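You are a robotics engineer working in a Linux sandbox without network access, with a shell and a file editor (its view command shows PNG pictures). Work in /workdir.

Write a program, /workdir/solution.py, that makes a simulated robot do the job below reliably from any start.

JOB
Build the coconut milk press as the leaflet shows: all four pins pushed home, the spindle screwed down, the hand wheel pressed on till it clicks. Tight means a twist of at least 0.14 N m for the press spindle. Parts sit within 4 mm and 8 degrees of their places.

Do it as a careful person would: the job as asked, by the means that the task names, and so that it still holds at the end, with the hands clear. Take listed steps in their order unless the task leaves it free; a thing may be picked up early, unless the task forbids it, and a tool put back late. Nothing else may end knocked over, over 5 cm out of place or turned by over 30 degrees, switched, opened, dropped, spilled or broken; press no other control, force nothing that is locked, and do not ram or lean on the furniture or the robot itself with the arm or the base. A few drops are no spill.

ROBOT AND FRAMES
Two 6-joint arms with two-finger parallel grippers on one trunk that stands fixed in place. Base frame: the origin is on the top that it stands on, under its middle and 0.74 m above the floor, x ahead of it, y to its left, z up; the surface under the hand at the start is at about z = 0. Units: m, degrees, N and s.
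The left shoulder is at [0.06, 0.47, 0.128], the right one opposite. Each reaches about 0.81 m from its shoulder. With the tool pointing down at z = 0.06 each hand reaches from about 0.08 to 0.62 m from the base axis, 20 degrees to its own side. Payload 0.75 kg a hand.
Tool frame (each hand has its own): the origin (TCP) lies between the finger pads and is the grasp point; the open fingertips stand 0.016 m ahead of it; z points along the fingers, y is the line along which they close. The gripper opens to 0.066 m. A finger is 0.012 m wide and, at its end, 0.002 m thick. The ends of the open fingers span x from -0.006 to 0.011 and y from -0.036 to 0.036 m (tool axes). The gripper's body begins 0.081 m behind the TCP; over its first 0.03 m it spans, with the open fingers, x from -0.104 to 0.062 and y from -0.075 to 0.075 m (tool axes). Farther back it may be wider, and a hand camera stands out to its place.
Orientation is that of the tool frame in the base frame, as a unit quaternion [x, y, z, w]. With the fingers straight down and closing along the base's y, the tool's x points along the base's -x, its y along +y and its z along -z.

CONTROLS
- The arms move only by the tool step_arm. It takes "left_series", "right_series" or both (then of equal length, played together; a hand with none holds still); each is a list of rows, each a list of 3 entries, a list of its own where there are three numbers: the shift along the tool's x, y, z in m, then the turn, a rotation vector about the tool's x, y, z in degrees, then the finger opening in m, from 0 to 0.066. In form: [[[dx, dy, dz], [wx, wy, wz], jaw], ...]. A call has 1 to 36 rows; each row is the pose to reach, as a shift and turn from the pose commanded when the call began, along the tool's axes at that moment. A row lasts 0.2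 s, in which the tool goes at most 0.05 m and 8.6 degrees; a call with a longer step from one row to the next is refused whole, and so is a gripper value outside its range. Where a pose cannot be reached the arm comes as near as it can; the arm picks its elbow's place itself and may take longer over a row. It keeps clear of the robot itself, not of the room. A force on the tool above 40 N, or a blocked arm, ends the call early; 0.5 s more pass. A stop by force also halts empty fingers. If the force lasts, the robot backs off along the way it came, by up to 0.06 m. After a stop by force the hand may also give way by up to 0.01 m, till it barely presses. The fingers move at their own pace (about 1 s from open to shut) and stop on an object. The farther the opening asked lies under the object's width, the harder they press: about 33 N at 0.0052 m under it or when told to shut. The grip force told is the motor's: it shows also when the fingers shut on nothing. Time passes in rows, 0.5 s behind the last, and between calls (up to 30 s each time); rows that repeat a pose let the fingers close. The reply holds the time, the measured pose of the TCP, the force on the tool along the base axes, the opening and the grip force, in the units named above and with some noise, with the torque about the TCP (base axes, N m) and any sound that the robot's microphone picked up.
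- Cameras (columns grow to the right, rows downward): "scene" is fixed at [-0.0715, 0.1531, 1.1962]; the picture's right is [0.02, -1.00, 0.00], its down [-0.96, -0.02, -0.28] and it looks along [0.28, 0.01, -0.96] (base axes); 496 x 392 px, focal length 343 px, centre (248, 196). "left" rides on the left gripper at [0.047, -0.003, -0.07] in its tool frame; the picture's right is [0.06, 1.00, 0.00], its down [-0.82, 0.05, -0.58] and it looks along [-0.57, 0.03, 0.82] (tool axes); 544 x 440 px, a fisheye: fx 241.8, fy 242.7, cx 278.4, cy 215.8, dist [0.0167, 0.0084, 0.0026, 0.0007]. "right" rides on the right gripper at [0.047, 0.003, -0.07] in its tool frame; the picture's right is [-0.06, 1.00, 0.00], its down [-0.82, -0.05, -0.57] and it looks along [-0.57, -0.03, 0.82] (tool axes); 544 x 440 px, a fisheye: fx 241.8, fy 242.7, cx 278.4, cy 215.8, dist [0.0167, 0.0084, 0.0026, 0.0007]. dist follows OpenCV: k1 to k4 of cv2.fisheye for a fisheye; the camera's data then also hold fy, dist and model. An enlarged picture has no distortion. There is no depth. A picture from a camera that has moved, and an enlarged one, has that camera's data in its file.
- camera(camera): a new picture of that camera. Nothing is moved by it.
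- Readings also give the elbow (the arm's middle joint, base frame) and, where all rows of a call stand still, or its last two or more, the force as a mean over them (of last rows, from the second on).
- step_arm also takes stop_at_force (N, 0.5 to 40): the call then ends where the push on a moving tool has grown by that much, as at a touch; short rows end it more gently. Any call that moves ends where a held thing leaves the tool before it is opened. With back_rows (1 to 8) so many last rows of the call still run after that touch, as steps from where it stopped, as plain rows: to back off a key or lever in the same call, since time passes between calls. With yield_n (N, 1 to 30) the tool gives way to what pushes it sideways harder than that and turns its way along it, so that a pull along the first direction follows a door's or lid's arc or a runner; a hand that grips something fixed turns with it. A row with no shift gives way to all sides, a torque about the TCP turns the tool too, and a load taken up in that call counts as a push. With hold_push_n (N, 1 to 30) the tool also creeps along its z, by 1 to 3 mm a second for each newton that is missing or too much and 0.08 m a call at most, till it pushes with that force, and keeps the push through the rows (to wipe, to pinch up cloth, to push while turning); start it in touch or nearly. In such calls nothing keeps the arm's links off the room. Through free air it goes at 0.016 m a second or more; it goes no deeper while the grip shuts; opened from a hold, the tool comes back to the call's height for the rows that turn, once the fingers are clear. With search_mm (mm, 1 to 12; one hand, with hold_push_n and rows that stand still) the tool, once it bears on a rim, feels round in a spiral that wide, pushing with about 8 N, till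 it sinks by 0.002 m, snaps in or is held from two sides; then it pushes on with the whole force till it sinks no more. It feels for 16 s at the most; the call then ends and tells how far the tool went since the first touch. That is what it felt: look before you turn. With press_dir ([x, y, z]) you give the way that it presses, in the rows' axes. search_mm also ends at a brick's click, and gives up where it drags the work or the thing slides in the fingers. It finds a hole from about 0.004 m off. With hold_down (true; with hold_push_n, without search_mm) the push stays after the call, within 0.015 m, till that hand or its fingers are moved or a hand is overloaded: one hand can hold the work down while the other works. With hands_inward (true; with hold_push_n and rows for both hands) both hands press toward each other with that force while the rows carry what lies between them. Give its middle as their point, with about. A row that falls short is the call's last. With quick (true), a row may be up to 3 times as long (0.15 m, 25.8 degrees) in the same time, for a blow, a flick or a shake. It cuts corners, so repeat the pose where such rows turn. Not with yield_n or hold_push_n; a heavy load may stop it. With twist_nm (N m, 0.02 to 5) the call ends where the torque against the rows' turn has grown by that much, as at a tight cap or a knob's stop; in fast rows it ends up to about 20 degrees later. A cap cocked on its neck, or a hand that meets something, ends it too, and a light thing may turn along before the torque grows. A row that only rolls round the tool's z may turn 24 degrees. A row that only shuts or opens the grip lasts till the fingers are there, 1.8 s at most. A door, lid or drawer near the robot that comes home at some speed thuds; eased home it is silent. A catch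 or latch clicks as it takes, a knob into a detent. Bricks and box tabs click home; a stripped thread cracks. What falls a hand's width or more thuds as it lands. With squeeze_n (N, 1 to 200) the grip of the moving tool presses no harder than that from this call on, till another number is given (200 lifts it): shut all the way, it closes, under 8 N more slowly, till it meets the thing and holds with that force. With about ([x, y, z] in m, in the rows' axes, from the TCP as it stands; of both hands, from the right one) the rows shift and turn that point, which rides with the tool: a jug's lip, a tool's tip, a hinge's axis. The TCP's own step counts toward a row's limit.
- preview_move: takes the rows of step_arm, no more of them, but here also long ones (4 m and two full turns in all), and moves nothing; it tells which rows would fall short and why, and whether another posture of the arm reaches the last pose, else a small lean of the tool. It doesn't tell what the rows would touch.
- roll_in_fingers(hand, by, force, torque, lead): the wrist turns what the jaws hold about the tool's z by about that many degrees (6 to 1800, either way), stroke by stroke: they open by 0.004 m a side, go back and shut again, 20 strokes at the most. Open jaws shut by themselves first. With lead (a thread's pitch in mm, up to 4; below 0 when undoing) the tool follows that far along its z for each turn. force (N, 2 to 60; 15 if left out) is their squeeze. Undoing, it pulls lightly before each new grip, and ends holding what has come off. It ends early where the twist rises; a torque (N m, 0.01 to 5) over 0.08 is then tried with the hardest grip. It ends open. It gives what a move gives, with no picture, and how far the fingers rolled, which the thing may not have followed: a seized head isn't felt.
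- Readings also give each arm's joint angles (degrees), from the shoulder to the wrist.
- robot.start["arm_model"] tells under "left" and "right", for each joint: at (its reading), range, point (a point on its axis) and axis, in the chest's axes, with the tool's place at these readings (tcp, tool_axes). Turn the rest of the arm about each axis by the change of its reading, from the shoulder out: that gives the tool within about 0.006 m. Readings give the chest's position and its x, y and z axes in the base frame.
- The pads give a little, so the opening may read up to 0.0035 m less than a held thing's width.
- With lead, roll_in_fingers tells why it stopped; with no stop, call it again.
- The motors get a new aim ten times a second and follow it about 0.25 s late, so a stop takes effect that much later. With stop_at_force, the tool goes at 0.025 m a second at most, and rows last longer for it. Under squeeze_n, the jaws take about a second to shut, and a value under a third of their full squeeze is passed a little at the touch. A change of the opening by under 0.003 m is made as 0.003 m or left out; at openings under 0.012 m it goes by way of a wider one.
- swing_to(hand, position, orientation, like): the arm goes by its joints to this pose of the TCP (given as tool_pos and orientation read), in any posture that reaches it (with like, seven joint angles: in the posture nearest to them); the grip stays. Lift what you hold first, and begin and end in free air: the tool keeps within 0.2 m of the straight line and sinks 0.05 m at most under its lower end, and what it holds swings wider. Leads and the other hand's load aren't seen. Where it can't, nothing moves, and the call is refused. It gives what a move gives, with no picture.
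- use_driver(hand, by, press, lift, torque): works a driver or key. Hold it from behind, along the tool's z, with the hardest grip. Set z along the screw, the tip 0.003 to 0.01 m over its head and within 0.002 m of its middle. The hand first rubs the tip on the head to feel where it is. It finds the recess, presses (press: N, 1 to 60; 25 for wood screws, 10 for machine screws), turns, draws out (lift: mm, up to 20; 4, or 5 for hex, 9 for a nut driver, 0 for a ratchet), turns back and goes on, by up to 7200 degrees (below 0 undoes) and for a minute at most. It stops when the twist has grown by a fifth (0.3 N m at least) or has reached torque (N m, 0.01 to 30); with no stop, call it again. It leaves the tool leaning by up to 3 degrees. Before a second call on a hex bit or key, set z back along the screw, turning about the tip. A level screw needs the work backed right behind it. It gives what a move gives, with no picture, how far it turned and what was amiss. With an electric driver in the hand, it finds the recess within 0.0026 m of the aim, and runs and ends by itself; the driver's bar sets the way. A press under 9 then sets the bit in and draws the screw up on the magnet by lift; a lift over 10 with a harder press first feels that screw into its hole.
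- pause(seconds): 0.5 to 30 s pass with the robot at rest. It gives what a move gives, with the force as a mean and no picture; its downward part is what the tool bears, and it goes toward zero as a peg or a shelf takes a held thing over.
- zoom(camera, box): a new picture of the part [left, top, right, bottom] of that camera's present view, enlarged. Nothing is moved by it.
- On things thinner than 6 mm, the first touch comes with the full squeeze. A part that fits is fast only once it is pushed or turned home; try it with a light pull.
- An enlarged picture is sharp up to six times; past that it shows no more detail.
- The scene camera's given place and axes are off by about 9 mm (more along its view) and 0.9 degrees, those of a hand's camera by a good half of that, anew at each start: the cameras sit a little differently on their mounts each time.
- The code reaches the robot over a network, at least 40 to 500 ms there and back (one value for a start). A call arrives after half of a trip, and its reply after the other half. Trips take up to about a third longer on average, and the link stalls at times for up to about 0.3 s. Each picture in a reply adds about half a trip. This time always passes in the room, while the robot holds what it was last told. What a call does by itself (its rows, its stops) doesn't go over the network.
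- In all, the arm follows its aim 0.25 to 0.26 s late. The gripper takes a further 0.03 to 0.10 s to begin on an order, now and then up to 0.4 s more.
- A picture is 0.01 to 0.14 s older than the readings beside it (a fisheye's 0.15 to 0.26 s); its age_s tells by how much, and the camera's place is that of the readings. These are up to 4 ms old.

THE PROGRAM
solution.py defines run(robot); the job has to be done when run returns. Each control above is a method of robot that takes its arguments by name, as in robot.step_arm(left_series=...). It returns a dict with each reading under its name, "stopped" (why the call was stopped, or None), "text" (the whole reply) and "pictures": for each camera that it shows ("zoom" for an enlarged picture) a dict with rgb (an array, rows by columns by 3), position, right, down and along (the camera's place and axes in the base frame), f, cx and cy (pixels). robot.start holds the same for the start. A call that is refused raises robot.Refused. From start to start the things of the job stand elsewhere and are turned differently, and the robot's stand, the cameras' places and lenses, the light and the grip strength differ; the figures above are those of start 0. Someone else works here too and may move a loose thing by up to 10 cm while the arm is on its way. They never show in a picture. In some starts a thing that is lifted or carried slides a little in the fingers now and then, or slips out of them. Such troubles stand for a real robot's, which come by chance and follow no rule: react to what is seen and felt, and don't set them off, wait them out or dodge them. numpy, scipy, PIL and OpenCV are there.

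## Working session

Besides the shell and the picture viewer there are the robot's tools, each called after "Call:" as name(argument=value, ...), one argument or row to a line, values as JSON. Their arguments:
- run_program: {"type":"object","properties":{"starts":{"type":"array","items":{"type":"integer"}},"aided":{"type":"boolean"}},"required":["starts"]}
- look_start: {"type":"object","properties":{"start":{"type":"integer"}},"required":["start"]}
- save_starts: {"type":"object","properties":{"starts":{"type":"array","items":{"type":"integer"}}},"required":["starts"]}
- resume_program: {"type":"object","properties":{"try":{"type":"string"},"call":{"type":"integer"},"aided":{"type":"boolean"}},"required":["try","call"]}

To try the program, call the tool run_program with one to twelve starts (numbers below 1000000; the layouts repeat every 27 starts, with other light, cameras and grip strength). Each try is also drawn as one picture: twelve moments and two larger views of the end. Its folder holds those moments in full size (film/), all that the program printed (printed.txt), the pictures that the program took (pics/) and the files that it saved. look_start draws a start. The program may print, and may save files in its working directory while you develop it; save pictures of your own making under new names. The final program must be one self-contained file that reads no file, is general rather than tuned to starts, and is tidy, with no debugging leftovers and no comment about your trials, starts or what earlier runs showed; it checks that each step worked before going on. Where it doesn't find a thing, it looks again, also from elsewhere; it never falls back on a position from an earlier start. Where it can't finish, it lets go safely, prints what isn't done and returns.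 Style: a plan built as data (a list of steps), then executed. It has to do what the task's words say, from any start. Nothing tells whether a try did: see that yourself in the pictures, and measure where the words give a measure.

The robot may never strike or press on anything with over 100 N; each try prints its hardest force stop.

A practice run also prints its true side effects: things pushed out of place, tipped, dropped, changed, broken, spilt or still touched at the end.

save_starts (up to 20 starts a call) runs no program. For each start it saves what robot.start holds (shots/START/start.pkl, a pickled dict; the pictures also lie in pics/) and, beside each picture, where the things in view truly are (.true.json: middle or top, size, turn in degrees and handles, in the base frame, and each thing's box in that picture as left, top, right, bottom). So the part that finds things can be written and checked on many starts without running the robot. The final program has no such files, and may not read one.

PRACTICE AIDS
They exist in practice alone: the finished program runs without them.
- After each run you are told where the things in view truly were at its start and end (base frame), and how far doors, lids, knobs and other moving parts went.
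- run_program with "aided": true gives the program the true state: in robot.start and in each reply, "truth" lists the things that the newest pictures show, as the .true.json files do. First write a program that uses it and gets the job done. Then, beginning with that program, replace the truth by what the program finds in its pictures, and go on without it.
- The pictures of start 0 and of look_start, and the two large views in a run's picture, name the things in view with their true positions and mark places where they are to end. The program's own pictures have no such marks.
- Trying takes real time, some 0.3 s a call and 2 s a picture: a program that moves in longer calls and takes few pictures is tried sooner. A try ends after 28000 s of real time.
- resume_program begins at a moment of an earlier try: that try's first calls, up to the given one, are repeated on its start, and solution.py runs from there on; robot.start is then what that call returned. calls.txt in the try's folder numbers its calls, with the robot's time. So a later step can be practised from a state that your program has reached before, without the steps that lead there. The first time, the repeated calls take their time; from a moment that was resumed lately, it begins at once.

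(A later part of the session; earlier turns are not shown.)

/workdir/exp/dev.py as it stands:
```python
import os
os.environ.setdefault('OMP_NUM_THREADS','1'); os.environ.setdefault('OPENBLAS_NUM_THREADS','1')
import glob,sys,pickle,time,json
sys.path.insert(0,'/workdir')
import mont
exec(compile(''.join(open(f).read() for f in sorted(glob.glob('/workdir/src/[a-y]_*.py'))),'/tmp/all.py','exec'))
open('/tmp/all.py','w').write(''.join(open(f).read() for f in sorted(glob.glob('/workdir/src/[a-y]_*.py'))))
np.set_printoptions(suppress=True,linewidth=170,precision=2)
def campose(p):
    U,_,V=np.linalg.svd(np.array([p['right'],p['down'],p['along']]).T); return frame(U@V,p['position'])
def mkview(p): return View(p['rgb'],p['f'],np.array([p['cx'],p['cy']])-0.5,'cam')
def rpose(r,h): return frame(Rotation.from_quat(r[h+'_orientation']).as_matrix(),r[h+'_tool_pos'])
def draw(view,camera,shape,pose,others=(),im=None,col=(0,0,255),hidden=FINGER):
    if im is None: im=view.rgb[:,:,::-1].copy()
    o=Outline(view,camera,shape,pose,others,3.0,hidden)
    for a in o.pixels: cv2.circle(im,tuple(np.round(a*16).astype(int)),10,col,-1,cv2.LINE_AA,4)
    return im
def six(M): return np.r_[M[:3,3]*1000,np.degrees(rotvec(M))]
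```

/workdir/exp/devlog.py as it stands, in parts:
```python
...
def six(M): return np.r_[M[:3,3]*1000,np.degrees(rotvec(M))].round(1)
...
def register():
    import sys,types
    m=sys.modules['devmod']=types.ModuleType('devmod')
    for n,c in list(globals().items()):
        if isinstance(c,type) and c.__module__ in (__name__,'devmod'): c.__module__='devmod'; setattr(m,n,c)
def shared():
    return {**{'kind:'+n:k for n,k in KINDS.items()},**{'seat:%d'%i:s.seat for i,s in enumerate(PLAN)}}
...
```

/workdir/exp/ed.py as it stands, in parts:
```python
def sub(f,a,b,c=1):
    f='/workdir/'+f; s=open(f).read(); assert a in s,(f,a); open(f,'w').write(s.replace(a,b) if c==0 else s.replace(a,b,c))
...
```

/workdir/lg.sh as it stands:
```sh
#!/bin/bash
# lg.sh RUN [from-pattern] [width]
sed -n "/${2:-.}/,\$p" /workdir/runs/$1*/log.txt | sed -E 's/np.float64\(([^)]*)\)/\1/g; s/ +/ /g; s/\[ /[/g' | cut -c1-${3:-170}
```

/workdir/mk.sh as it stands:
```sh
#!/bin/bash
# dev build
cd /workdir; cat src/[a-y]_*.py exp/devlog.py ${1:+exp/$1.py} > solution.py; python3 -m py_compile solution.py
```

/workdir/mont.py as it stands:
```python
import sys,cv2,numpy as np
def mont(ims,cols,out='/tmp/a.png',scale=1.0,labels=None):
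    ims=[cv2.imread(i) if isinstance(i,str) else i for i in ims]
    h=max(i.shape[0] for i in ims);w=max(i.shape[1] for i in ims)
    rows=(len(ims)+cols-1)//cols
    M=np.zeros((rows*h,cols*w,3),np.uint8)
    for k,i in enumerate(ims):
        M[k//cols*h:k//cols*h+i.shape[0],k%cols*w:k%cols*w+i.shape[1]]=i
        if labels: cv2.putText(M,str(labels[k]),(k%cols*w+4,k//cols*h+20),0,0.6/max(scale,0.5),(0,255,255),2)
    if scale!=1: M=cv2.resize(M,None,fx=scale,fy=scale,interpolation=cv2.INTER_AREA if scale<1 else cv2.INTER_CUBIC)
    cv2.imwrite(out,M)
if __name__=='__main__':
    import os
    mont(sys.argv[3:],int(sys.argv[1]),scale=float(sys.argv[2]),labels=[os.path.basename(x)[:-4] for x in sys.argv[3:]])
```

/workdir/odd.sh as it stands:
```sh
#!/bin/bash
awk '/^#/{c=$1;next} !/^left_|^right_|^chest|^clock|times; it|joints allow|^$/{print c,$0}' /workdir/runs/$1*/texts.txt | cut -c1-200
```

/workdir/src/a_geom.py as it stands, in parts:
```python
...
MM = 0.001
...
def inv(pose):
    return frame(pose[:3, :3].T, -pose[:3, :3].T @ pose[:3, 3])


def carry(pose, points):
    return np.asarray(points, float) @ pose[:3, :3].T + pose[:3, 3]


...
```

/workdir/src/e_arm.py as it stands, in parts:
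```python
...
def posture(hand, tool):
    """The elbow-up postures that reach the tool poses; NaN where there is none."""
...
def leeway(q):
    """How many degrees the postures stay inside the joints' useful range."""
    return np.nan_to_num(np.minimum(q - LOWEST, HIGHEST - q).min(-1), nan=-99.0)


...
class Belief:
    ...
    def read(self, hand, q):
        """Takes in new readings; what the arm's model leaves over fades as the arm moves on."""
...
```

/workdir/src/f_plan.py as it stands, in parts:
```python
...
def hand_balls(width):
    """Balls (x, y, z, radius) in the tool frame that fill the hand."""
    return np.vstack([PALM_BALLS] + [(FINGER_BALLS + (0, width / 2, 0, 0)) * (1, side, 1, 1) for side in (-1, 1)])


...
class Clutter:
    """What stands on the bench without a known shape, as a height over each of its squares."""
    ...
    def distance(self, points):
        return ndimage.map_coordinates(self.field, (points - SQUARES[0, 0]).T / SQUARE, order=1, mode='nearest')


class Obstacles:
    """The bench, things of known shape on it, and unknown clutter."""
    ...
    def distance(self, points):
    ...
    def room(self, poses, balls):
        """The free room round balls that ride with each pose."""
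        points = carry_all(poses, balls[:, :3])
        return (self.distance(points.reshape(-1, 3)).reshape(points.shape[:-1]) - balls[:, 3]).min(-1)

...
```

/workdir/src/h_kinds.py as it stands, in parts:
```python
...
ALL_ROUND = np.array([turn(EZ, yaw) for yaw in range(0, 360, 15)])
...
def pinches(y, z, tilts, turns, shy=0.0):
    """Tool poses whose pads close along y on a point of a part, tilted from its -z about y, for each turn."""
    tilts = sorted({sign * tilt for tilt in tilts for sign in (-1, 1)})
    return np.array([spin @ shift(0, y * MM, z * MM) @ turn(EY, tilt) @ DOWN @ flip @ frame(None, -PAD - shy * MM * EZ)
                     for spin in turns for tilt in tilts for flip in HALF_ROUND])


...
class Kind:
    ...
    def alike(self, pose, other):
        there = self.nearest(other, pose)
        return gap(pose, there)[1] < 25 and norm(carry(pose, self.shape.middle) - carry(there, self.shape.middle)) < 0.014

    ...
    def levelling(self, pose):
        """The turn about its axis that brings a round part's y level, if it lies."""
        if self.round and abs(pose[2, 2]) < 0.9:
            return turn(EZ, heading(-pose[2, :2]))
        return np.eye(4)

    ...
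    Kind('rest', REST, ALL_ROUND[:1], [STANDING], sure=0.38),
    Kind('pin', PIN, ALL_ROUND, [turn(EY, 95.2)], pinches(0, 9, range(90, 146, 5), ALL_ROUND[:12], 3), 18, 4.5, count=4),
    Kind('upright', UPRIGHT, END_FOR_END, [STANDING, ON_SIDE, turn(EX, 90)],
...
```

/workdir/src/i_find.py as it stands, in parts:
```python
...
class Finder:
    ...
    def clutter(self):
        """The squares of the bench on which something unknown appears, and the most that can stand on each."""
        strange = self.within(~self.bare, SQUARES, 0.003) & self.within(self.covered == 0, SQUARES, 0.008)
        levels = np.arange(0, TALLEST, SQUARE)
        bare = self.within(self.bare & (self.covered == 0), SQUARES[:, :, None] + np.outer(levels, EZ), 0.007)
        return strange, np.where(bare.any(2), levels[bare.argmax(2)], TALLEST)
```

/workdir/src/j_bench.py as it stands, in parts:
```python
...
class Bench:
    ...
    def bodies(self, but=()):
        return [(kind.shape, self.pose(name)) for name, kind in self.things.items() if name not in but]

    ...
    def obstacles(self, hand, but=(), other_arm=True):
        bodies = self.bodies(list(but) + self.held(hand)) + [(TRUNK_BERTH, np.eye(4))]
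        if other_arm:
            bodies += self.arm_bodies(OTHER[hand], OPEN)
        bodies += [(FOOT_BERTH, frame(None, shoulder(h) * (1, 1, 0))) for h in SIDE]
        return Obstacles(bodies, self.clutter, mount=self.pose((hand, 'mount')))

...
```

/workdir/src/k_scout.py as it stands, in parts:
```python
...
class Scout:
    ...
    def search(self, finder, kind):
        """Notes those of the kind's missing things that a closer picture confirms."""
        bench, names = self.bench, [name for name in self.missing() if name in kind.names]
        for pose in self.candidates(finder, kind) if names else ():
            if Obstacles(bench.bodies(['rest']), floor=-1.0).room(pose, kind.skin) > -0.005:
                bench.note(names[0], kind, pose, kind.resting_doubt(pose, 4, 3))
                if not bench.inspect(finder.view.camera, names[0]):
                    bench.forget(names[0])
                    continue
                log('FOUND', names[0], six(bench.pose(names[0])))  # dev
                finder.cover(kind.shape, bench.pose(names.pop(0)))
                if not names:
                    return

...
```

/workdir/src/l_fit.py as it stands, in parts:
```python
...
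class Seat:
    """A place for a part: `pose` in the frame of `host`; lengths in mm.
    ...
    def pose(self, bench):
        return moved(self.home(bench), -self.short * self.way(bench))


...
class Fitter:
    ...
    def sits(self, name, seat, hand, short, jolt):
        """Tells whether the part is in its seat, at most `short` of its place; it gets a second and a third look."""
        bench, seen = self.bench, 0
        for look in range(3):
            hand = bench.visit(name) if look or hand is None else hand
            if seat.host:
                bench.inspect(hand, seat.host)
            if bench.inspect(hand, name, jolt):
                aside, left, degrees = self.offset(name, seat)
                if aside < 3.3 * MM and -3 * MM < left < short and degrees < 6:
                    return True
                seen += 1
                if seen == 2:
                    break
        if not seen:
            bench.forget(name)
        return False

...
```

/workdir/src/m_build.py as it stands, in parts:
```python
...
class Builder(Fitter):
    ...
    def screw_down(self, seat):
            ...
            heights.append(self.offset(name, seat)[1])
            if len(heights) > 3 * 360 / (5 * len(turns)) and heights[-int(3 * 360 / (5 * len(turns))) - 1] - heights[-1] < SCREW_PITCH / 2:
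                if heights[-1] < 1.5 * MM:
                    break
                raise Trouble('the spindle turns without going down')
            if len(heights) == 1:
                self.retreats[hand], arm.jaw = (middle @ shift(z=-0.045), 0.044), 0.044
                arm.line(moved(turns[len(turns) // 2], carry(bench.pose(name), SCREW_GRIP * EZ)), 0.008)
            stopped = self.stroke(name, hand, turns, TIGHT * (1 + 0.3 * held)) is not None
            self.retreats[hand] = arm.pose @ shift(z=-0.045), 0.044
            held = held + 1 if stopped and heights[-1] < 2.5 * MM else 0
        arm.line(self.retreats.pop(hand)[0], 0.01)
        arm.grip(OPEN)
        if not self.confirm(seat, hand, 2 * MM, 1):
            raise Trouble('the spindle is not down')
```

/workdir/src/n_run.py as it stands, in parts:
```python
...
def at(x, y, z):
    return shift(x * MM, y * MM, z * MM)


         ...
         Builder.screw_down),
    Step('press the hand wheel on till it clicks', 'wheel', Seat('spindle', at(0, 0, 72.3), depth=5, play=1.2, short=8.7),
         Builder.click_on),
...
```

```bash
cd /workdir; cat > exp/off.py <<'EOF'
exec(open('/workdir/exp/dev.py').read())
exec(open('/workdir/exp/devlog.py').read())
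def log(*a): print(*a)
def load(path):
    register(); S=shared(); S['robot']=None
    class U(pickle.Unpickler):
        def persistent_load(s,k): return S[k]
    builder,_=U(open(path,'rb')).load(); builder.bench.clutter=Clutter(builder.bench.clutter.heights)
    return builder
EOF
cat > /tmp/t.py <<'EOF'
exec(open('/workdir/exp/off.py').read())
for path,name in (('029_start7/cp_10','pin 3'),('029_start4/cp_11','pin 3'),('029_start0/cp_9','pin 1')):
    B=load('/workdir/runs/%s.pkl'%path); b=B.bench; K=b.things[name]
    P=b.pose(name)@K.levelling(b.pose(name)); print(path,six(P))
    ob=b.obstacles('left',[name],False)
    G=pinches(0,9,range(60,146,10),ALL_ROUND[:1],3)
    for g in G:
        T=P@g
        if T[2,2]>0: continue
        q=posture('left',inv(ob.mount)@T)
        pts=carry(T,hand_balls(K.jaw)[:,:3]); d=ob.distance(pts)-hand_balls(K.jaw)[:,3]
        print(T[:3,2],T[:3,0],q.round(),'lee %.0f'%leeway(q),'room %.1f'%(d.min()*1000),d.argmin(), 'clut %.1f'%(1000*(b.clutter.distance(pts)-hand_balls(K.jaw)[:,3]).min()))
EOF
python3 /tmp/t.py; grep -B3 -A3 "out of reach" runs/029_start1/texts.txt | cut -c1-300; ./lg.sh 029_start1 "^846" | head -14; python3 - <<'EOF'
import pickle
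s=pickle.load(open('/workdir/shots/0/start.pkl','rb'))
print([j['range'] for j in s['arm_model']['left']['joints']] if 'joints' in s['arm_model']['left'] else s['arm_model']['left'])
EOF
```

```text
029_start7/cp_10 [198.5 427.   15.1  -3.2  90.2   3.2]
[ 0.8  0.1 -0.6] [-0.6 -0.  -0.8] [104. -19. 179. -58.  59. 157.] lee -19 room -59.0 21 clut 78.9
[ 0.8  0.1 -0.6] [0.6 0.  0.8] [104. -19. 179. -58.  59. -23.] lee -19 room -62.2 20 clut 78.9
[ 0.6  0.  -0.8] [-0.8 -0.1 -0.6] [ 79. -39. 177. -55.  52. 122.] lee -17 room -43.4 16 clut 78.8
[ 0.6  0.  -0.8] [0.8 0.1 0.6] [ 79. -39. 177. -55.  52. -58.] lee -17 room -75.2 12 clut 78.8
[ 0.5  0.  -0.9] [-0.9 -0.1 -0.5] [ 53. -44. 173. -40.  41.  85.] lee -13 room -37.5 16 clut 78.8
[ 0.5  0.  -0.9] [0.9 0.1 0.5] [ 53. -44. 173. -40.  41. -95.] lee -13 room -75.1 14 clut 78.8
[ 0.3  0.  -0.9] [-0.9 -0.1 -0.3] [ 35. -40. 168. -21.  38.  54.] lee -8 room -29.1 16 clut 73.9
[ 0.3  0.  -0.9] [0.9 0.1 0.3] [  35.  -40.  168.  -21.   38. -126.] lee -8 room -61.3 14 clut 73.9
[ 0.2  0.  -1. ] [-1.  -0.1 -0.2] [ 24. -32. 162.  -8.  42.  33.] lee -2 room -18.1 16 clut 70.0
[ 0.2  0.  -1. ] [1.  0.1 0.2] [  24.  -32.  162.   -8.   42. -147.] lee -2 room -38.8 14 clut 70.0
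[-0. -0. -1.] [-1.  -0.1  0. ] [ 18. -24. 156.  -0.  48.  22.] lee 4 room -4.8 16 clut 67.5
[-0. -0. -1.] [ 1.   0.1 -0. ] [  18.  -24.  156.   -0.   48. -158.] lee 4 room -19.5 14 clut 67.5
[-0.2 -0.  -1. ] [-1.  -0.1  0.2] [ 14. -16. 151.   3.  55.  15.] lee 9 room 4.0 35 clut 65.1
[-0.2 -0.  -1. ] [ 1.   0.1 -0.2] [  14.  -16.  151.    3.   55. -165.] lee 3 room -3.9 14 clut 65.1
[-0.3 -0.  -0.9] [-0.9 -0.1  0.3] [ 11.  -7. 145.   5.  62.  12.] lee 15 room 3.5 35 clut 61.7
[-0.3 -0.  -0.9] [ 0.9  0.1 -0.3] [  11.   -7.  145.    5.   62. -168.] lee -0 room 2.3 28 clut 61.7
[-0.5 -0.  -0.9] [-0.9 -0.1  0.5] [  9.   1. 139.   7.  69.   9.] lee 21 room 1.1 39 clut 58.3
[-0.5 -0.  -0.9] [ 0.9  0.1 -0.5] [   9.    1.  139.    7.   69. -171.] lee -3 room -0.6 28 clut 58.3
029_start4/cp_11 [210.7 439.4  15.8  10.7  89.7 -10.7]
[ 0.7 -0.2 -0.6] [-0.6  0.2 -0.8] [ -81.  -71.  187.   52.   77. -113.] lee -27 room -58.4 21 clut -0.9
[ 0.7 -0.2 -0.6] [ 0.6 -0.2  0.8] [-81. -71. 187.  52.  77.  67.] lee -27 room -74.4 20 clut -0.9
[ 0.6 -0.2 -0.8] [-0.7  0.2 -0.6] [  1. -61. 181.  21.  23. -29.] lee -21 room -48.6 16 clut 6.1
[ 0.6 -0.2 -0.8] [ 0.7 -0.2  0.6] [  1. -61. 181.  21.  23. 151.] lee -21 room -82.7 12 clut 6.1
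[ 0.5 -0.1 -0.9] [-0.8  0.2 -0.5] [  8. -50. 174.   7.  26. -11.] lee -14 room -40.1 16 clut 14.6
[ 0.5 -0.1 -0.9] [ 0.8 -0.2  0.5] [  8. -50. 174.   7.  26. 169.] lee -14 room -85.7 14 clut 14.6
[ 0.3 -0.1 -0.9] [-0.9  0.2 -0.3] [ 10. -40. 168.   2.  33.  -5.] lee -8 room -28.9 16 clut 23.4
[ 0.3 -0.1 -0.9] [ 0.9 -0.2  0.3] [ 10. -40. 168.   2.  33. 175.] lee -8 room -60.7 14 clut 23.4
[ 0.2 -0.  -1. ] [-1.   0.2 -0.2] [ 11. -31. 161.   1.  40.  -3.] lee -1 room -15.4 16 clut 32.2
[ 0.2 -0.  -1. ] [ 1.  -0.2  0.2] [ 11. -31. 161.   1.  40. 177.] lee -9 room -38.2 14 clut 32.2
[-0.  0. -1.] [-1.   0.2  0. ] [ 12. -22. 155.   0.  48.  -2.] lee 5 room 0.2 16 clut 40.6
[-0.  0. -1.] [ 1.  -0.2 -0. ] [ 12. -22. 155.   0.  48. 178.] lee -10 room -18.9 14 clut 40.6
[-0.2  0.  -1. ] [-1.   0.2  0.2] [ 12. -14. 149.  -0.  55.  -2.] lee 11 room 4.6 23 clut 45.8
[-0.2  0.  -1. ] [ 1.  -0.2 -0.2] [ 12. -14. 149.  -0.  55. 178.] lee -10 room -3.3 14 clut 45.8
[-0.3  0.1 -0.9] [-0.9  0.2  0.3] [ 12.  -6. 143.  -0.  63.  -1.] lee 17 room 3.9 39 clut 49.8
[-0.3  0.1 -0.9] [ 0.9 -0.2 -0.3] [ 12.  -6. 143.  -0.  63. 179.] lee -11 room 2.4 28 clut 50.9
[-0.5  0.1 -0.9] [-0.8  0.2  0.5] [ 12.   3. 137.  -1.  71.  -1.] lee 23 room 1.2 39 clut 49.8
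[-0.5  0.1 -0.9] [ 0.8 -0.2 -0.5] [ 12.   3. 137.  -1.  71. 179.] lee -11 room -0.4 28 clut 51.9
029_start0/cp_9 [219.5 452.   15.5 -15.6  89.1  15.6]
[ 0.7  0.3 -0.6] [-0.6 -0.2 -0.8] [ 79. -16. 177. -67.  55. 157.] lee -17 room -59.0 21 clut 50.9
[ 0.7  0.3 -0.6] [0.6 0.2 0.8] [ 79. -16. 177. -67.  55. -23.] lee -17 room -59.0 21 clut 50.9
[ 0.6  0.2 -0.8] [-0.7 -0.3 -0.6] [ 59. -32. 175. -60.  47. 125.] lee -15 room -38.5 21 clut 65.3
[ 0.6  0.2 -0.8] [0.7 0.3 0.6] [ 59. -32. 175. -60.  47. -55.] lee -15 room -56.7 14 clut 65.3
[ 0.5  0.2 -0.9] [-0.8 -0.3 -0.5] [ 38. -37. 171. -44.  38.  92.] lee -11 room -21.8 21 clut 80.0
[ 0.5  0.2 -0.9] [0.8 0.3 0.5] [ 38. -37. 171. -44.  38. -88.] lee -11 room -56.7 14 clut 80.0
[ 0.3  0.1 -0.9] [-0.9 -0.3 -0.3] [ 23. -34. 165. -23.  36.  60.] lee -5 room -10.5 16 clut 91.5
[ 0.3  0.1 -0.9] [0.9 0.3 0.3] [  23.  -34.  165.  -23.   36. -120.] lee -5 room -54.8 14 clut 91.5
[ 0.2  0.1 -1. ] [-0.9 -0.3 -0.2] [ 13. -28. 160.  -8.  40.  38.] lee 0 room -0.3 16 clut 99.3
[ 0.2  0.1 -1. ] [0.9 0.3 0.2] [  13.  -28.  160.   -8.   40. -142.] lee 0 room -38.8 14 clut 99.3
[-0. -0. -1.] [-0.9 -0.3  0. ] [  6. -21. 154.   0.  47.  26.] lee 6 room 4.7 24 clut 107.1
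[-0. -0. -1.] [ 0.9  0.3 -0. ] [   6.  -21.  154.    0.   47. -154.] lee 6 room -19.4 14 clut 107.1
[-0.2 -0.1 -1. ] [-0.9 -0.3  0.2] [  1. -13. 148.   5.  54.  18.] lee 12 room 4.1 23 clut 114.1
[-0.2 -0.1 -1. ] [ 0.9  0.3 -0.2] [   1.  -13.  148.    5.   54. -162.] lee 6 room -3.8 14 clut 114.1
[-0.3 -0.1 -0.9] [-0.9 -0.3  0.3] [ -2.  -5. 143.   7.  62.  14.] lee 17 room 3.6 23 clut 118.0
[-0.3 -0.1 -0.9] [ 0.9  0.3 -0.3] [  -2.   -5.  143.    7.   62. -166.] lee 2 room 2.2 28 clut 118.6
[-0.5 -0.2 -0.9] [-0.8 -0.3  0.5] [ -4.   3. 137.   8.  70.  11.] lee 23 room 1.0 39 clut 114.8
[-0.5 -0.2 -0.9] [ 0.8  0.3 -0.5] [  -4.    3.  137.    8.   70. -169.] lee -1 room -0.7 28 clut 114.8
left_grasp_force: 0.0
left_joint angles: [42.6, -12.9, 0.0, 145.5, 9.8, 62.9, -147.7]
left_elbow: [0.0529, 0.476, 0.434]
left hand out of reach, approached as far as the arm can: row 1 (row 1: the arm would meet the robot's body; short by 0.004 m and 0.0 degrees)
right_tool_pos: [0.0602, -0.7159, 0.333]
right_orientation: [0.716, 0.698, -0.019, 0.016]
right_wrist_force: [-0.3, 0.6, 0.4]
846 see#395 scene rest q0.69 w300 s1.0 [-0.1 0.2 -0.1 0. 0. 0. ] 
846 see#396 scene wheel q0.76 w92 s0.2 [-0. 0. -0. -0. 0. 0.] 
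846 hops [('wheel', 'l', 'spindle', 3.3)] tilt 20
846 go left 3 [41. -15. 143. 11. 70. -152.] 0.022
849 see#397 left wheel q0.71 w274 s2.3 [-0.7 -0.5 0.9 -0. 0. 0. ] 
852 see#398 left wheel q0.70 w270 s0.7 [-0.1 -0.1 0.1 0. -0. -0. ] 
855 TROUBLE the left arm fell short of its aim
858 see#399 scene rest q0.67 w244 s0.9 [-0.1 0.1 -0.1 0. 0. 0. ] 
858 see#400 scene wheel q0.68 w67 s0.1 [0. 0. 0. -0. 0. -0.] 
858 hops [('wheel', 'l', 'spindle', 3.3)] tilt 20
859 go left 3 [56. -11. 139. 1. 72. 3.] 0.022
861 see#401 left wheel q0.83 w157 s1.6 [-0.4 0.2 0.6 0. 0. 0. ] 
864 see#402 left wheel q0.83 w157 s0.9 [-0. -0. 0.2 -0. -0. 0. ] 
866 at grasp [0.2 -0.5 -0.8 0.1 0.1 -0.1]
{'at': [35.9, -12.7, 0.0, 83.97, 0.0, 109.1, 35.83], 'range': [[-175.0, 175.0], [-104.0, 70.0], [0.0, 0.0], [2.0, 178.0], [-175.0, 175.0], [-105.0, 126.0], [-175.0, 175.0]], 'point': [[0.06, 0.47, -0.048], [0.06, 0.47, 0.0], [0.06, 0.47, 0.0], [0.0536, 0.4746, 0.3058], [0.2071, 0.3636, 0.37], [0.2838, 0.308, 0.4021], [0.2832, 0.3084, 0.2974]], 'axis': [[0.0, 0.0, -1.0], [0.5863, 0.8101, 0.0], [0.0, 0.0, 0.0], [0.5863, 0.8101, 0.0], [-0.7672, 0.5553, -0.3211], [0.5863, 0.8101, 0.0], [0.0052, -0.0038, 1.0]], 'slides': [False, False, False, False, False, False, False], 'tcp': [0.2828, 0.3088, 0.2024], 'tool_axes': [[-1.0, 0.0003, 0.0044], [0.0003, 1.0, 0.0038], [-0.0044, 0.0038, -1.0]]}
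```

```bash
cd /workdir; ./lg.sh 029_start4 "^523 hops" | sed -n 1,110p | grep -v "find "
```

```text
523 hops [('pin 2', 'l', 'base', 8.2), ('pin 4', 'l', 'base', 7.9), ('pin 4', 'l', None, 9.6), ('pin 2', 'l', None, 9.8)] tilt 90
523 go right 4 [-90. -19. 90. 0. 109. 0.] 0.022
526 go left 3 [-1. -28. 150. 0. 58. -15.] 0.022
529 see#282 left pin 4 q0.67 w178 s2.3 [1.7 1.5 -0.2 -1.4 0.1 -0. ] JOLT
532 see#283 left pin 4 q0.71 w174 s1.0 [0.1 0. 0.3 -0. -0.1 -0. ] 
535 at grasp [-0.4 0.2 -0.6 -0.1 -0.6 -0. ]
536 gripped 0.0165 30.9
538 see#284 left pin 4 q0.66 w152 s0.8 [0.8 -0.4 0.1 -0.4 -0.7 0. ] 
538 in hand [1.3 -0.3 -0.5 -0.2 -0.1 -0. ] 0.0165
538 go left 3 [41. 4. 130. 44. 33. 5.] 0.022
540 see#285 left pin 4 q0.63 w149 s0.3 [0. -0.1 -0. 0.1 -0.1 -0. ] 
541 see#286 left base q0.61 w582 s2.1 [-0.5 0.1 0.4 0.1 0.1 0. ] 
543 see#287 left pin 4 q0.63 w152 s0.3 [0. -0.1 -0. -0.1 -0. -0. ] 
544 see#288 left base q0.54 w613 s1.3 [0. 0.3 0.1 0. 0. -0. ] 
548 hover [0. 0. 0.]
548 off [-26.2 0.9 -0.1] [-1.5, -0.6, -3.1]
549 off [-19.6 0.5 -0.1] [-3.0, 0.6, -0.4]
550 see#289 left pin 4 q0.61 w149 s0.4 [-0.1 -0. -0. 0. 0.3 -0. ] 
550 off [-19.8 0.1 -0.5] [-3.0, 0.6, -0.4]
550 off [-19.8 0.1 -0.5] [-3.0, 0.6, -0.4]
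551 off [-7.8 -0.8 -0.7] [-0.1, 0.2, -2.0]
552 off [2.5 -0.8 -0.2] [0.1, -0.3, -1.2]
557 see#290 left base q0.64 w759 s1.2 [0.1 -0.3 0. -0. -0.1 -0. ] 
558 see#291 left pin 4 q0.65 w145 s1.8 [5.5 -0. -0.7 -0.3 -3.2 -0. ] JOLT
558 offset pin 4 [-30.8 -1.8 -3.1] 3.2 deg
558 go left 3 [40. -12. 106. 5. 71. -21.] 0.022
560 see#292 left base q0.66 w737 s1.0 [-0.1 -0. -0.3 0. 0.1 0. ] 
561 see#293 left pin 4 q0.63 w139 s1.3 [0. 0.4 -0.1 0. -0.2 -0. ] 
561 offset pin 4 [-30.9 -1.6 -3.1] 3.4 deg
561 TROUBLE the pin 4 does not sit in its place
562 see#294 scene rest q0.73 w214 s0.9 [-0. -0.1 -0. 0. 0. 0. ] 
562 see#295 scene pin 2 q0.55 w53 s0.4 [0. -0.1 0. -0. 0. 0. ] 
562 see#296 scene pin 3 q0.62 w50 s0.5 [0. -0.1 -0. 0. 0. 0. ] 
562 see#297 scene pin 4 q0.60 w53 s0.5 [-1.3 2.4 0.1 2.3 1.3 -0.1] JOLT
562 see#298 scene wheel q0.61 w83 s0.3 [0. -0. -0. 0. 0. -0.] 
562 offset pin 4 [-30.9 -0.6 -3.1] 2.6 deg
562 offset pin 4 [-30.9 -0.6 -3.1] 2.6 deg
562 hops [('pin 4', 'l', 'base', 2.5), ('pin 4', 'r', 'base', 16.6)] tilt 105
562 offset pin 4 [-30.9 -0.6 -3.1] 2.6 deg
562 offset pin 4 [-30.9 -0.6 -3.1] 2.6 deg
562 go left 3 [57. 8. 113. -19. 50. -113.] 0.022
564 see#299 left pin 4 q0.75 w121 s3.1 [-0. -2.1 -0.3 -2.4 -1.2 0.1] 
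567 see#300 left pin 4 q0.75 w124 s0.9 [-0.2 -0.3 0. -0.1 0. 0. ] 
571 at grasp [0.8 0.3 -0.1 -0.4 0.1 0.1]
572 gripped 0.0165 31.3
574 see#301 left pin 4 q0.59 w133 s1.0 [-0.9 -0.1 0.5 -0.7 0.3 -0. ] 
574 in hand [-0.5 0.2 -0.8 -0.8 0.5 0.3] 0.0165
574 go left 2 [61. 8. 119. -19. 46. -107.] 0.022
576 see#302 left pin 4 q0.65 w140 s0.1 [0. 0. 0. 0. -0. 0.] 
577 see#303 left base q0.86 w447 s1.5 [0.3 0.2 -0.4 0.1 -0.1 0.1] 
579 see#304 left pin 4 q0.63 w144 s0.2 [0. 0. 0. -0. -0.1 0. ] 
580 see#305 left base q0.86 w438 s1.0 [0.1 0.1 -0.2 -0. -0. 0.1] 
582 hover [0. 0. 0.]
582 off [-26. 0.4 0.7] [-0.2, 0.6, -0.7]
583 off [-23. -1. -1.3] [-5.1, -0.2, 0.7]
584 off [-23. -0.9 -1.1] [-1.8, -3.1, 0.8]
585 off [-23. -0.8 -1.2] [-5.2, 1.8, -2.4]
586 off [-23. -1. -1.1] [-5.6, 0.2, -0.5]
588 see#306 left pin 4 q0.59 w145 s1.8 [0.4 0.2 -0.3 0.4 -0.3 -0. ] 
589 see#307 left base q0.86 w435 s0.8 [0.2 0. 0.1 0. -0. 0. ] 
592 hover [0. 0. 0.]
592 off [-25.7 0.6 0.7] [0.7, -0.9, 0.9]
593 off [-23.6 -0.2 -1.6] [-5.3, 4.1, -1.9]
594 off [-23.5 -0.5 -1.6] [0.7, -4.3, -1.8]
595 off [-23.4 -0.8 -1.6] [-1.6, -4.6, 1.8]
596 off [-23.4 -0.8 -1.7] [-1.2, -5.6, -2.6]
598 see#308 left pin 4 q0.60 w149 s1.6 [0.2 0.1 -0.1 0.3 -0.5 -0. ] 
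599 see#309 left base q0.86 w431 s0.4 [0. 0.1 -0. -0. -0. -0. ] 
602 hover [0. 1.4 0. ]
602 off [-26.2 2. 0. ] [-0.5, 0.8, -1.3]
603 off [-23.4 -0. -1.2] [-5.5, 0.2, 0.4]
604 off [-23.4 -0.2 -1.4] [-1.9, -4.5, 0.6]
605 off [-23.4 -0.1 -1.3] [-0.3, -4.9, -2.7]
606 off [-23.4 0. -1.2] [-2.8, -1.8, -1.2]
608 see#310 left pin 4 q0.60 w148 s1.2 [0.2 0.1 -0.1 0.2 -0.3 -0. ] 
609 see#311 left base q0.85 w432 s1.1 [-0.2 0.1 -0.2 -0. -0. 0. ] 
610 hover [-0. -0.7 1.3]
610 off [-25.8 -0.1 0.8] [-1.8, 2.2, -1.1]
611 off [-23.4 -1.6 0. ] [-5.2, 0.7, -0.3]
612 off [-23.4 -1.6 0. ] [-6.4, 2.2, -1.5]
613 off [-23.4 -1.7 0.1] [-5.8, 0.4, -2.0]
614 off [-23.4 -1.8 0.1] [-4.9, 1.3, -3.1]
616 see#312 left pin 4 q0.61 w148 s1.0 [0.1 0. -0. 0.2 -0.3 -0. ] 
617 see#313 left base q0.85 w429 s1.3 [0.4 -0.1 0. 0. -0. 0. ] 
619 hover [-0. -0.7 -1.3]
619 off [-26.3 0.3 -1.3] [2.1, -1.0, 1.0]
620 off [-20.7 0.8 -2.7] [-1.9, 2.3, -1.1]
621 see#314 left pin 4 q0.61 w137 s0.7 [0. 0. 0. 0.3 -0.6 -0. ] 
621 off [-20.6 -0.5 -2.1] [-1.9, 2.3, -1.1]
621 off [-20.6 -0.5 -2.1] [-1.9, 2.3, -1.1]
622 off [-9.5 0.8 -1.2] [-1.8, 1.9, -0.5]
623 off [1.6 1. -1.6] [-2.9, 4.4, -2.2]
628 see#315 left base q0.81 w409 s0.5 [0. 0.1 -0.1 0. 0. -0. ] 
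629 see#316 left pin 4 q0.74 w133 s2.3 [2.1 -0.7 0.1 0.5 -1.5 -0. ] 
629 offset pin 4 [-31. -0.2 -1.7] 1.5 deg
629 pusher 2.6 left [0.7 0. 0.7]
629 go left 2 [74. 13. 126. -60. 50. -62.] 0.022
631 see#317 left base q0.79 w514 s1.3 [0.3 -0.4 0.1 -0.1 0. 0. ] 
632 see#318 left pin 4 q0.69 w151 s1.2 [0.4 0. -0.1 -0.1 -0.5 -0. ] 
632 offset pin 4 [-31. -0.1 -1.8] 2.0 deg
637 press 0.0 [-26.7 0.5 -1.1] [-0.8, 1.6, -0.3]
638 press 0.0 [-19.1 0.9 -1. ] [-1.2, 4.3, 1.2]
639 press 0.0 [-12.1 0.1 -0.1] [-1.3, 4.4, -0.8]
640 press 0.0 [-4.8 -0.2 -1.3] [-0.7, 2.9, -0.6]
641 press 0.0 [-2. 0.6 -0.8] [-2.0, 4.9, -0.9]
642 press 0.0 [-1.8 0.7 -1.2] [-2.2, 1.1, 0.0]
643 press 4.0 [-1.3 0.6 -2.8] [-7.1, -0.7, -1.9]
644 press 8.0 [-1.5 -0.5 -0.7] [-10.1, -0.6, -1.8]
645 press 12.0 [-1.4 -0.1 -2.2] [-12.9, 0.2, -2.1]
648 see#319 left base q0.82 w404 s1.1 [0.2 0. -0.3 -0. 0. 0. ] 
```

```bash
cd /workdir; ./lg.sh 029_start1 "^586 hops" | sed -n 1,50p | grep -v "find "
```

```text
586 hops [('pin 4', 'l', 'beam', 2.2)] tilt 90
586 go right 4 [-90. -19. 90. 0. 109. 0.] 0.022
588 go left 3 [19. -25. 148. -0. 57. 20.] 0.022
591 see#318 left pin 4 q0.66 w180 s2.7 [1.8 1.1 -0.1 -1.8 0.1 -0. ] JOLT
594 see#319 left pin 4 q0.64 w186 s0.7 [0.2 -0.2 0. 0. -0. 0. ] 
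597 at grasp [0.4 -0.1 0.1 -0.2 0.1 -0. ]
598 gripped 0.0165 33.3
600 see#320 left pin 4 q0.65 w149 s1.0 [1.2 -0.5 0.1 -0.6 -0.6 0. ] 
600 in hand [1.1 -0.3 0.6 -0.5 -0.8 -0.1] 0.0165
600 go left 3 [55. 2. 96. 0. 82. 54.] 0.022
602 see#321 left pin 4 q0.61 w149 s0.2 [-0.1 0. -0. 0.1 0. -0. ] 
603 see#322 left beam q0.86 w148 s2.0 [-0. 1. -0. -0. -0.1 0.1] 
605 see#323 left pin 4 q0.62 w152 s0.3 [-0. 0.1 -0. 0.1 -0. -0. ] 
606 see#324 left beam q0.84 w135 s0.8 [-0. -0.1 0.2 0. -0.1 -0. ] 
611 hover [0. 0. 0.]
611 off [-26.3 -0.6 0.4] [0.4, -2.4, -2.5]
612 off [-19.5 -0.4 -0.3] [-2.4, 3.0, -3.8]
613 see#325 left pin 4 q0.51 w141 s0.4 [-0.1 0.1 0. 0.1 0.2 -0. ] 
613 off [-19.3 -0.3 -0.7] [-2.4, 3.0, -3.8]
613 off [-19.3 -0.3 -0.7] [-2.4, 3.0, -3.8]
614 off [-8. -0.1 -0.4] [-2.1, 1.6, -4.1]
615 off [1.3 -0.2 -0.4] [3.2, -3.2, 0.6]
620 see#326 left beam q0.86 w184 s1.0 [0.3 0.1 -0.1 0. -0. -0. ] 
621 see#327 left pin 4 q0.44 w142 s2.9 [2. -0.6 -1.7 -0.6 1.8 -0. ] 
621 offset pin 4 [-33.1 -0.3 -3.4] 2.2 deg
621 go left 2 [46. -17. 85. -0. 97. -9.] 0.022
623 see#328 left beam q0.80 w597 s1.4 [0. -0.1 -0.2 0. 0. -0.1] 
624 see#329 left pin 4 q0.51 w136 s1.6 [3.5 -1.3 1.8 -1.4 -3.9 0. ] JOLT
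624 offset pin 4 [-31.5 -0.7 -4.3] 2.8 deg
624 TROUBLE the pin 4 does not sit in its place
625 see#330 scene rest q0.71 w302 s1.3 [0. 0.6 -0.1 0.1 0.1 -0. ] 
625 see#331 scene pin 4 q0.67 w58 s0.7 [0. 3.9 0.6 3.1 -0.1 -0.1] JOLT
625 see#332 scene wheel q0.76 w94 s0.2 [-0. 0. 0. -0. 0. -0.] 
625 see#333 scene spindle q0.52 w60 s0.2 [-0. -0. -0. -0. -0. 0.] 
625 offset pin 4 [-31.1 1.2 -4.3] 2.2 deg
625 offset pin 4 [-31.1 1.2 -4.3] 2.2 deg
625 hops [('pin 4', 'l', 'beam', 1.3), ('pin 4', 'r', 'beam', 18.0)] tilt 95
625 offset pin 4 [-31.1 1.2 -4.3] 2.2 deg
625 offset pin 4 [-31.1 1.2 -4.3] 2.2 deg
625 go left 2 [52. 3. 89. -6. 83. -128.] 0.022
627 see#334 left pin 4 q0.70 w136 s2.6 [-2.1 -2.4 -0.7 -1.2 0.3 0. ] 
630 see#335 left pin 4 q0.73 w141 s1.5 [-0.2 -0.4 -0.1 0. 0.2 0. ] 
635 at grasp [-0.3 -0.1 -0.7 -0.4 0. 0.1]
636 gripped 0.0165 32.7
638 see#336 left pin 4 q0.67 w136 s1.4 [0.3 0.7 -1.1 -0.1 -1.6 -0. ] 
638 in hand [0.5 0.3 -0.7 -0.2 -1.6 0.4] 0.0165
638 go left 2 [57. 1. 98. -3. 80. -123.] 0.022
640 see#337 left pin 4 q0.63 w142 s0.2 [0. 0.1 -0. 0. -0. -0. ] 
641 see#338 left beam q0.67 w31 s0.3 [-0.1 -0. -0.1 0. 0. -0. ] 
643 see#339 left pin 4 q0.65 w140 s0.2 [0. -0. -0. -0. -0.1 0. ] 
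```

```bash
cd /workdir; ./lg.sh 029_start1 "^678 hops" | grep -v "find " | awk '$1<722 || $1>825' | cut -c1-120; ./lg.sh 029_start1 "^722" | grep -E "stroke|offset spindle" | awk '$1<826{printf "%s | ", $0}' | sed 's/offset spindle//g' | cut -c1-2500; ./odd.sh 029_start1
```

```text
678 hops [('spindle', 'l', 'beam', 6.0), ('spindle', 'l', None, 11.6)] tilt 50
678 go left 3 [33. 31. 85. -35. 54. -99.] 0.022
680 see#353 left spindle q0.42 w171 s1.2 [-0.4 0.5 -0.1 0. 0.1 0. ] 
683 see#354 left spindle q0.37 w168 s0.6 [0. 0. 0.1 0. 0. -0. ] 
687 at grasp [-0.1 -0.2 1.2 0.1 -0.1 0. ]
688 gripped 0.0288 33.0
690 see#355 left spindle q0.47 w140 s0.8 [0.3 -1.6 0.5 -1.5 0.2 -0. ] 
690 in hand [-0.5 -1.1 1.4 -1.1 0.3 -0.2] 0.0288
690 go left 4 [59. 1. 93. -33. 45. 43.] 0.022
693 see#356 left spindle q0.41 w152 s0.5 [0. -0. -0.1 -0. -0.2 -0. ] 
694 see#357 left beam q0.84 w406 s2.4 [0.6 -0.5 0.4 0. 0. -0.2] 
696 see#358 left spindle q0.43 w154 s0.7 [-0. 0. 0. 0.1 -0.2 -0. ] 
697 see#359 left beam q0.79 w375 s1.3 [0.3 0.1 0.1 -0. 0. -0. ] 
700 hover [0. 0. 0.]
700 off [0. -0.1 41.4] [2.8, -3.7, -1.1]
701 off [-0.9 1. 34.1] [-1.5, 3.1, -4.5]
702 see#360 left spindle q0.53 w117 s1.3 [-8.2 -0.8 0.3 0.1 5.3 -0. ] JOLT
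702 off [-7.2 4.1 33.9] [-1.5, 3.1, -4.5]
702 off [-7.2 4.1 33.9] [-1.5, 3.1, -4.5]
703 off [-0.7 0.4 22.9] [1.5, -0.3, -1.3]
704 off [0.1 0.4 7.5] [0.1, 0.0, -0.1]
705 off [0.5 -1.4 -2.5] [1.5, -7.0, 3.6]
710 see#361 left beam q0.74 w441 s2.6 [0.2 -1.1 0.5 -0.1 -0.1 -0. ] 
711 see#362 left spindle q0.41 w128 s1.4 [-0.5 -0.4 -0.3 -0.3 -1.9 -0. ] 
711 offset spindle [-1.1 0.3 11.4] 1.7 deg
711 spanner 5.5 left 33 tilt 20
711 go left 3 [50. 13. 69. -0. 78. 0.] 0.022
713 see#363 left beam q0.80 w431 s1.5 [-0.5 -0.3 0.2 0. 0.1 0.1] 
714 see#364 left spindle q0.41 w149 s2.2 [0.4 0.1 1. 0.1 0.4 0. ] 
714 offset spindle [-0.6 0.3 12.4] 1.5 deg
721 stroke None [0.19, 0.27, -0.1] [4.8, -4.0, 5.2]
830 stroke 82.00305139480686 [0.14, 0.21, -0.03] [3.9, -4.6, 4.5]
833 see#391 left beam q0.58 w317 s2.9 [-0.4 0.9 -0.1 0.1 0.1 -0.2] 
834 see#392 left spindle q0.38 w147 s1.8 [-0.2 -0.1 -0.7 -0.1 -0.4 -0. ] 
834 offset spindle [-0.1 0.7 0. ] 0.2 deg
839 stroke 5.5392904686524265 [-0.21, -0.1, -0.18] [-7.3, 13.0, -3.4]
844 see#393 left beam q0.80 w421 s2.6 [-0.4 1.1 -0.1 0.1 0. 0.2] 
845 see#394 left spindle q0.54 w147 s1.7 [-1.3 -1.2 0.4 -0.1 0.5 -0. ] JOLT
845 offset spindle [-0.9 -0.3 0.4] 0.7 deg
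845 CHECKPOINT 13 call 845 clock 1765.6 cpu 89
846 see#395 scene rest q0.69 w300 s1.0 [-0.1 0.2 -0.1 0. 0. 0. ] 
846 see#396 scene wheel q0.76 w92 s0.2 [-0. 0. -0. -0. 0. 0.] 
846 hops [('wheel', 'l', 'spindle', 3.3)] tilt 20
846 go left 3 [41. -15. 143. 11. 70. -152.] 0.022
849 see#397 left wheel q0.71 w274 s2.3 [-0.7 -0.5 0.9 -0. 0. 0. ] 
852 see#398 left wheel q0.70 w270 s0.7 [-0.1 -0.1 0.1 0. -0. -0. ] 
855 TROUBLE the left arm fell short of its aim
858 see#399 scene rest q0.67 w244 s0.9 [-0.1 0.1 -0.1 0. 0. 0. ] 
858 see#400 scene wheel q0.68 w67 s0.1 [0. 0. 0. -0. 0. -0.] 
858 hops [('wheel', 'l', 'spindle', 3.3)] tilt 20
859 go left 3 [56. -11. 139. 1. 72. 3.] 0.022
861 see#401 left wheel q0.83 w157 s1.6 [-0.4 0.2 0.6 0. 0. 0. ] 
864 see#402 left wheel q0.83 w157 s0.9 [-0. -0. 0.2 -0. -0. 0. ] 
866 at grasp [0.2 -0.5 -0.8 0.1 0.1 -0.1]
867 gripped 0.0538 33.0
869 see#403 left wheel q0.79 w140 s1.8 [-1.2 -0.8 -0. -0.3 0.1 0.2] 
869 in hand [-0.5 -0.4 -0.8 -0.3 0. -0.1] 0.0538
869 go left 3 [44. 22. 52. 15. 92. 136.] 0.022
872 see#404 left wheel q0.83 w141 s0.9 [-0.1 0.2 -3.4 0.9 0.5 0.2] JOLT
873 see#405 left spindle q0.00 w0 s0.0 [0. 0. 0. 0. 0. 0.] BAD
875 see#406 left wheel q0.82 w140 s0.1 [-0. -0. -0. -0. 0. 0.] 
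876 see#407 left spindle q0.00 w0 s0.0 [0. 0. 0. 0. 0. 0.] BAD
880 hover [0. 0. 0.]
880 off [0.1 -0.2 7.4] [6.7, -6.6, 5.7]
881 off [0.5 0.8 0.8] [4.1, -4.3, 3.0]
882 see#408 left wheel q0.82 w140 s0.1 [-0. -0. 0. -0. -0. 0.] 
882 off [0.4 -0.5 1. ] [4.1, -4.3, 3.0]
882 off [0.4 -0.5 1. ] [4.1, -4.3, 3.0]
887 see#409 left spindle q0.00 w0 s0.0 [0. 0. 0. 0. 0. 0.] BAD
888 see#410 left wheel q0.86 w156 s2.7 [0.2 0.4 -8.5 -0.4 0.5 -0.5] JOLT
888 offset wheel [-0.1 0.8 1.1] 0.8 deg
888 pusher 1.0 left [0.4 0. 0.9]
888 go left 3 [48. 16. 62. 4. 80. -7.] 0.022
890 see#411 left spindle q0.00 w0 s0.0 [0. 0. 0. 0. 0. 0.] BAD
891 see#412 left wheel q0.74 w275 s0.4 [0.1 0. -0.2 -0.1 0. 0. ] 
891 offset wheel [-0. 0.8 1. ] 0.8 deg
895 press 0.0 [0.1 0.7 2.4] [1.6, -1.6, 0.6]
896 press 0.0 [-0.1 0.6 2.5] [1.1, -0.9, 2.8]
897 press 4.0 [-1.4 1. 2.5] [-6.1, 7.8, -2.6]
898 press 8.0 [-0.2 1. 2.4] [3.6, -2.8, 9.2]
899 press 12.0 [-0.2 1. 2.1] [-2.5, 4.2, 6.4]
900 press 16.0 [-0.1 1.1 1.9] [-2.3, 4.1, 10.2]
901 SOUND ['heard: snap']
901 press 20.0 [0.1 0.6 1. ] [2.9, -2.7, 20.7]
904 see#413 left spindle q0.00 w0 s0.0 [0. 0. 0. 0. 0. 0.] BAD
905 see#414 left wheel q0.71 w258 s0.5 [0.2 0.7 -1. 0.2 -0.4 -0.6] 
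905 offset wheel [0.2 0.6 -0. ] 0.7 deg
905 CHECKPOINT 14 call 905 clock 1873.1 cpu 92
905 go left 2 [-90. -19. 90. -0. 109. 0.] 0.022
908 END cpu 92
#830 stopped in row 18 (left hand): the torque grew by the amount asked; the commanded pose is now the measured one
#839 stopped in row 3 (left hand): the torque grew by the amount asked; the commanded pose is now the measured one
#855 left hand out of reach, approached as far as the arm can: row 1 (row 1: the arm would meet the robot's body; short by 0.004 m and 0.0 degrees)
#901 heard: snap
```

```bash
cd /workdir; cat exp/ed.py; python3 - <<'EOF'
exec(open('/workdir/exp/ed.py').read())
sub('src/k_scout.py',"""            if Obstacles(bench.bodies(['rest']), floor=-1.0).room(pose, kind.skin) > -0.005:
""","""            known = any(other is kind and kind.alike(pose, bench.pose(name)) for name, other in bench.things.items())
            if not known and Obstacles(bench.bodies(['rest']), floor=-1.0).room(pose, kind.skin) > -0.005:
""")
sub('src/h_kinds.py',"range(90, 146, 5)","range(70, 146, 5)")
sub('src/l_fit.py',"""                if aside < 3.3 * MM and -3 * MM < left < short and degrees < 6:""","""                slack = 2 if left > 0.01 else 1
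                if aside < 3.3 * MM * slack and -3 * MM < left < short and degrees < 6 * slack:""")
sub('src/n_run.py',"Seat('spindle', at(0, 0, 72.3), depth=5","Seat('beam', at(0, 0, 49.7), depth=5")
sub('src/m_build.py',"TIGHT * (1 + 0.3 * held)","TIGHT * (1 + 0.45 * held)")
EOF
./mk.sh
```

```text
def sub(f,a,b,c=1):
    f='/workdir/'+f; s=open(f).read(); assert a in s,(f,a); open(f,'w').write(s.replace(a,b) if c==0 else s.replace(a,b,c))
def between(f,a,b,new):
    """replace from the start of a up to (not including) b; b=None: to the end"""
    f='/workdir/'+f; s=open(f).read(); i=s.index(a); j=s.index(b,i+1) if b else len(s); open(f,'w').write(s[:i]+new+s[j:])
```

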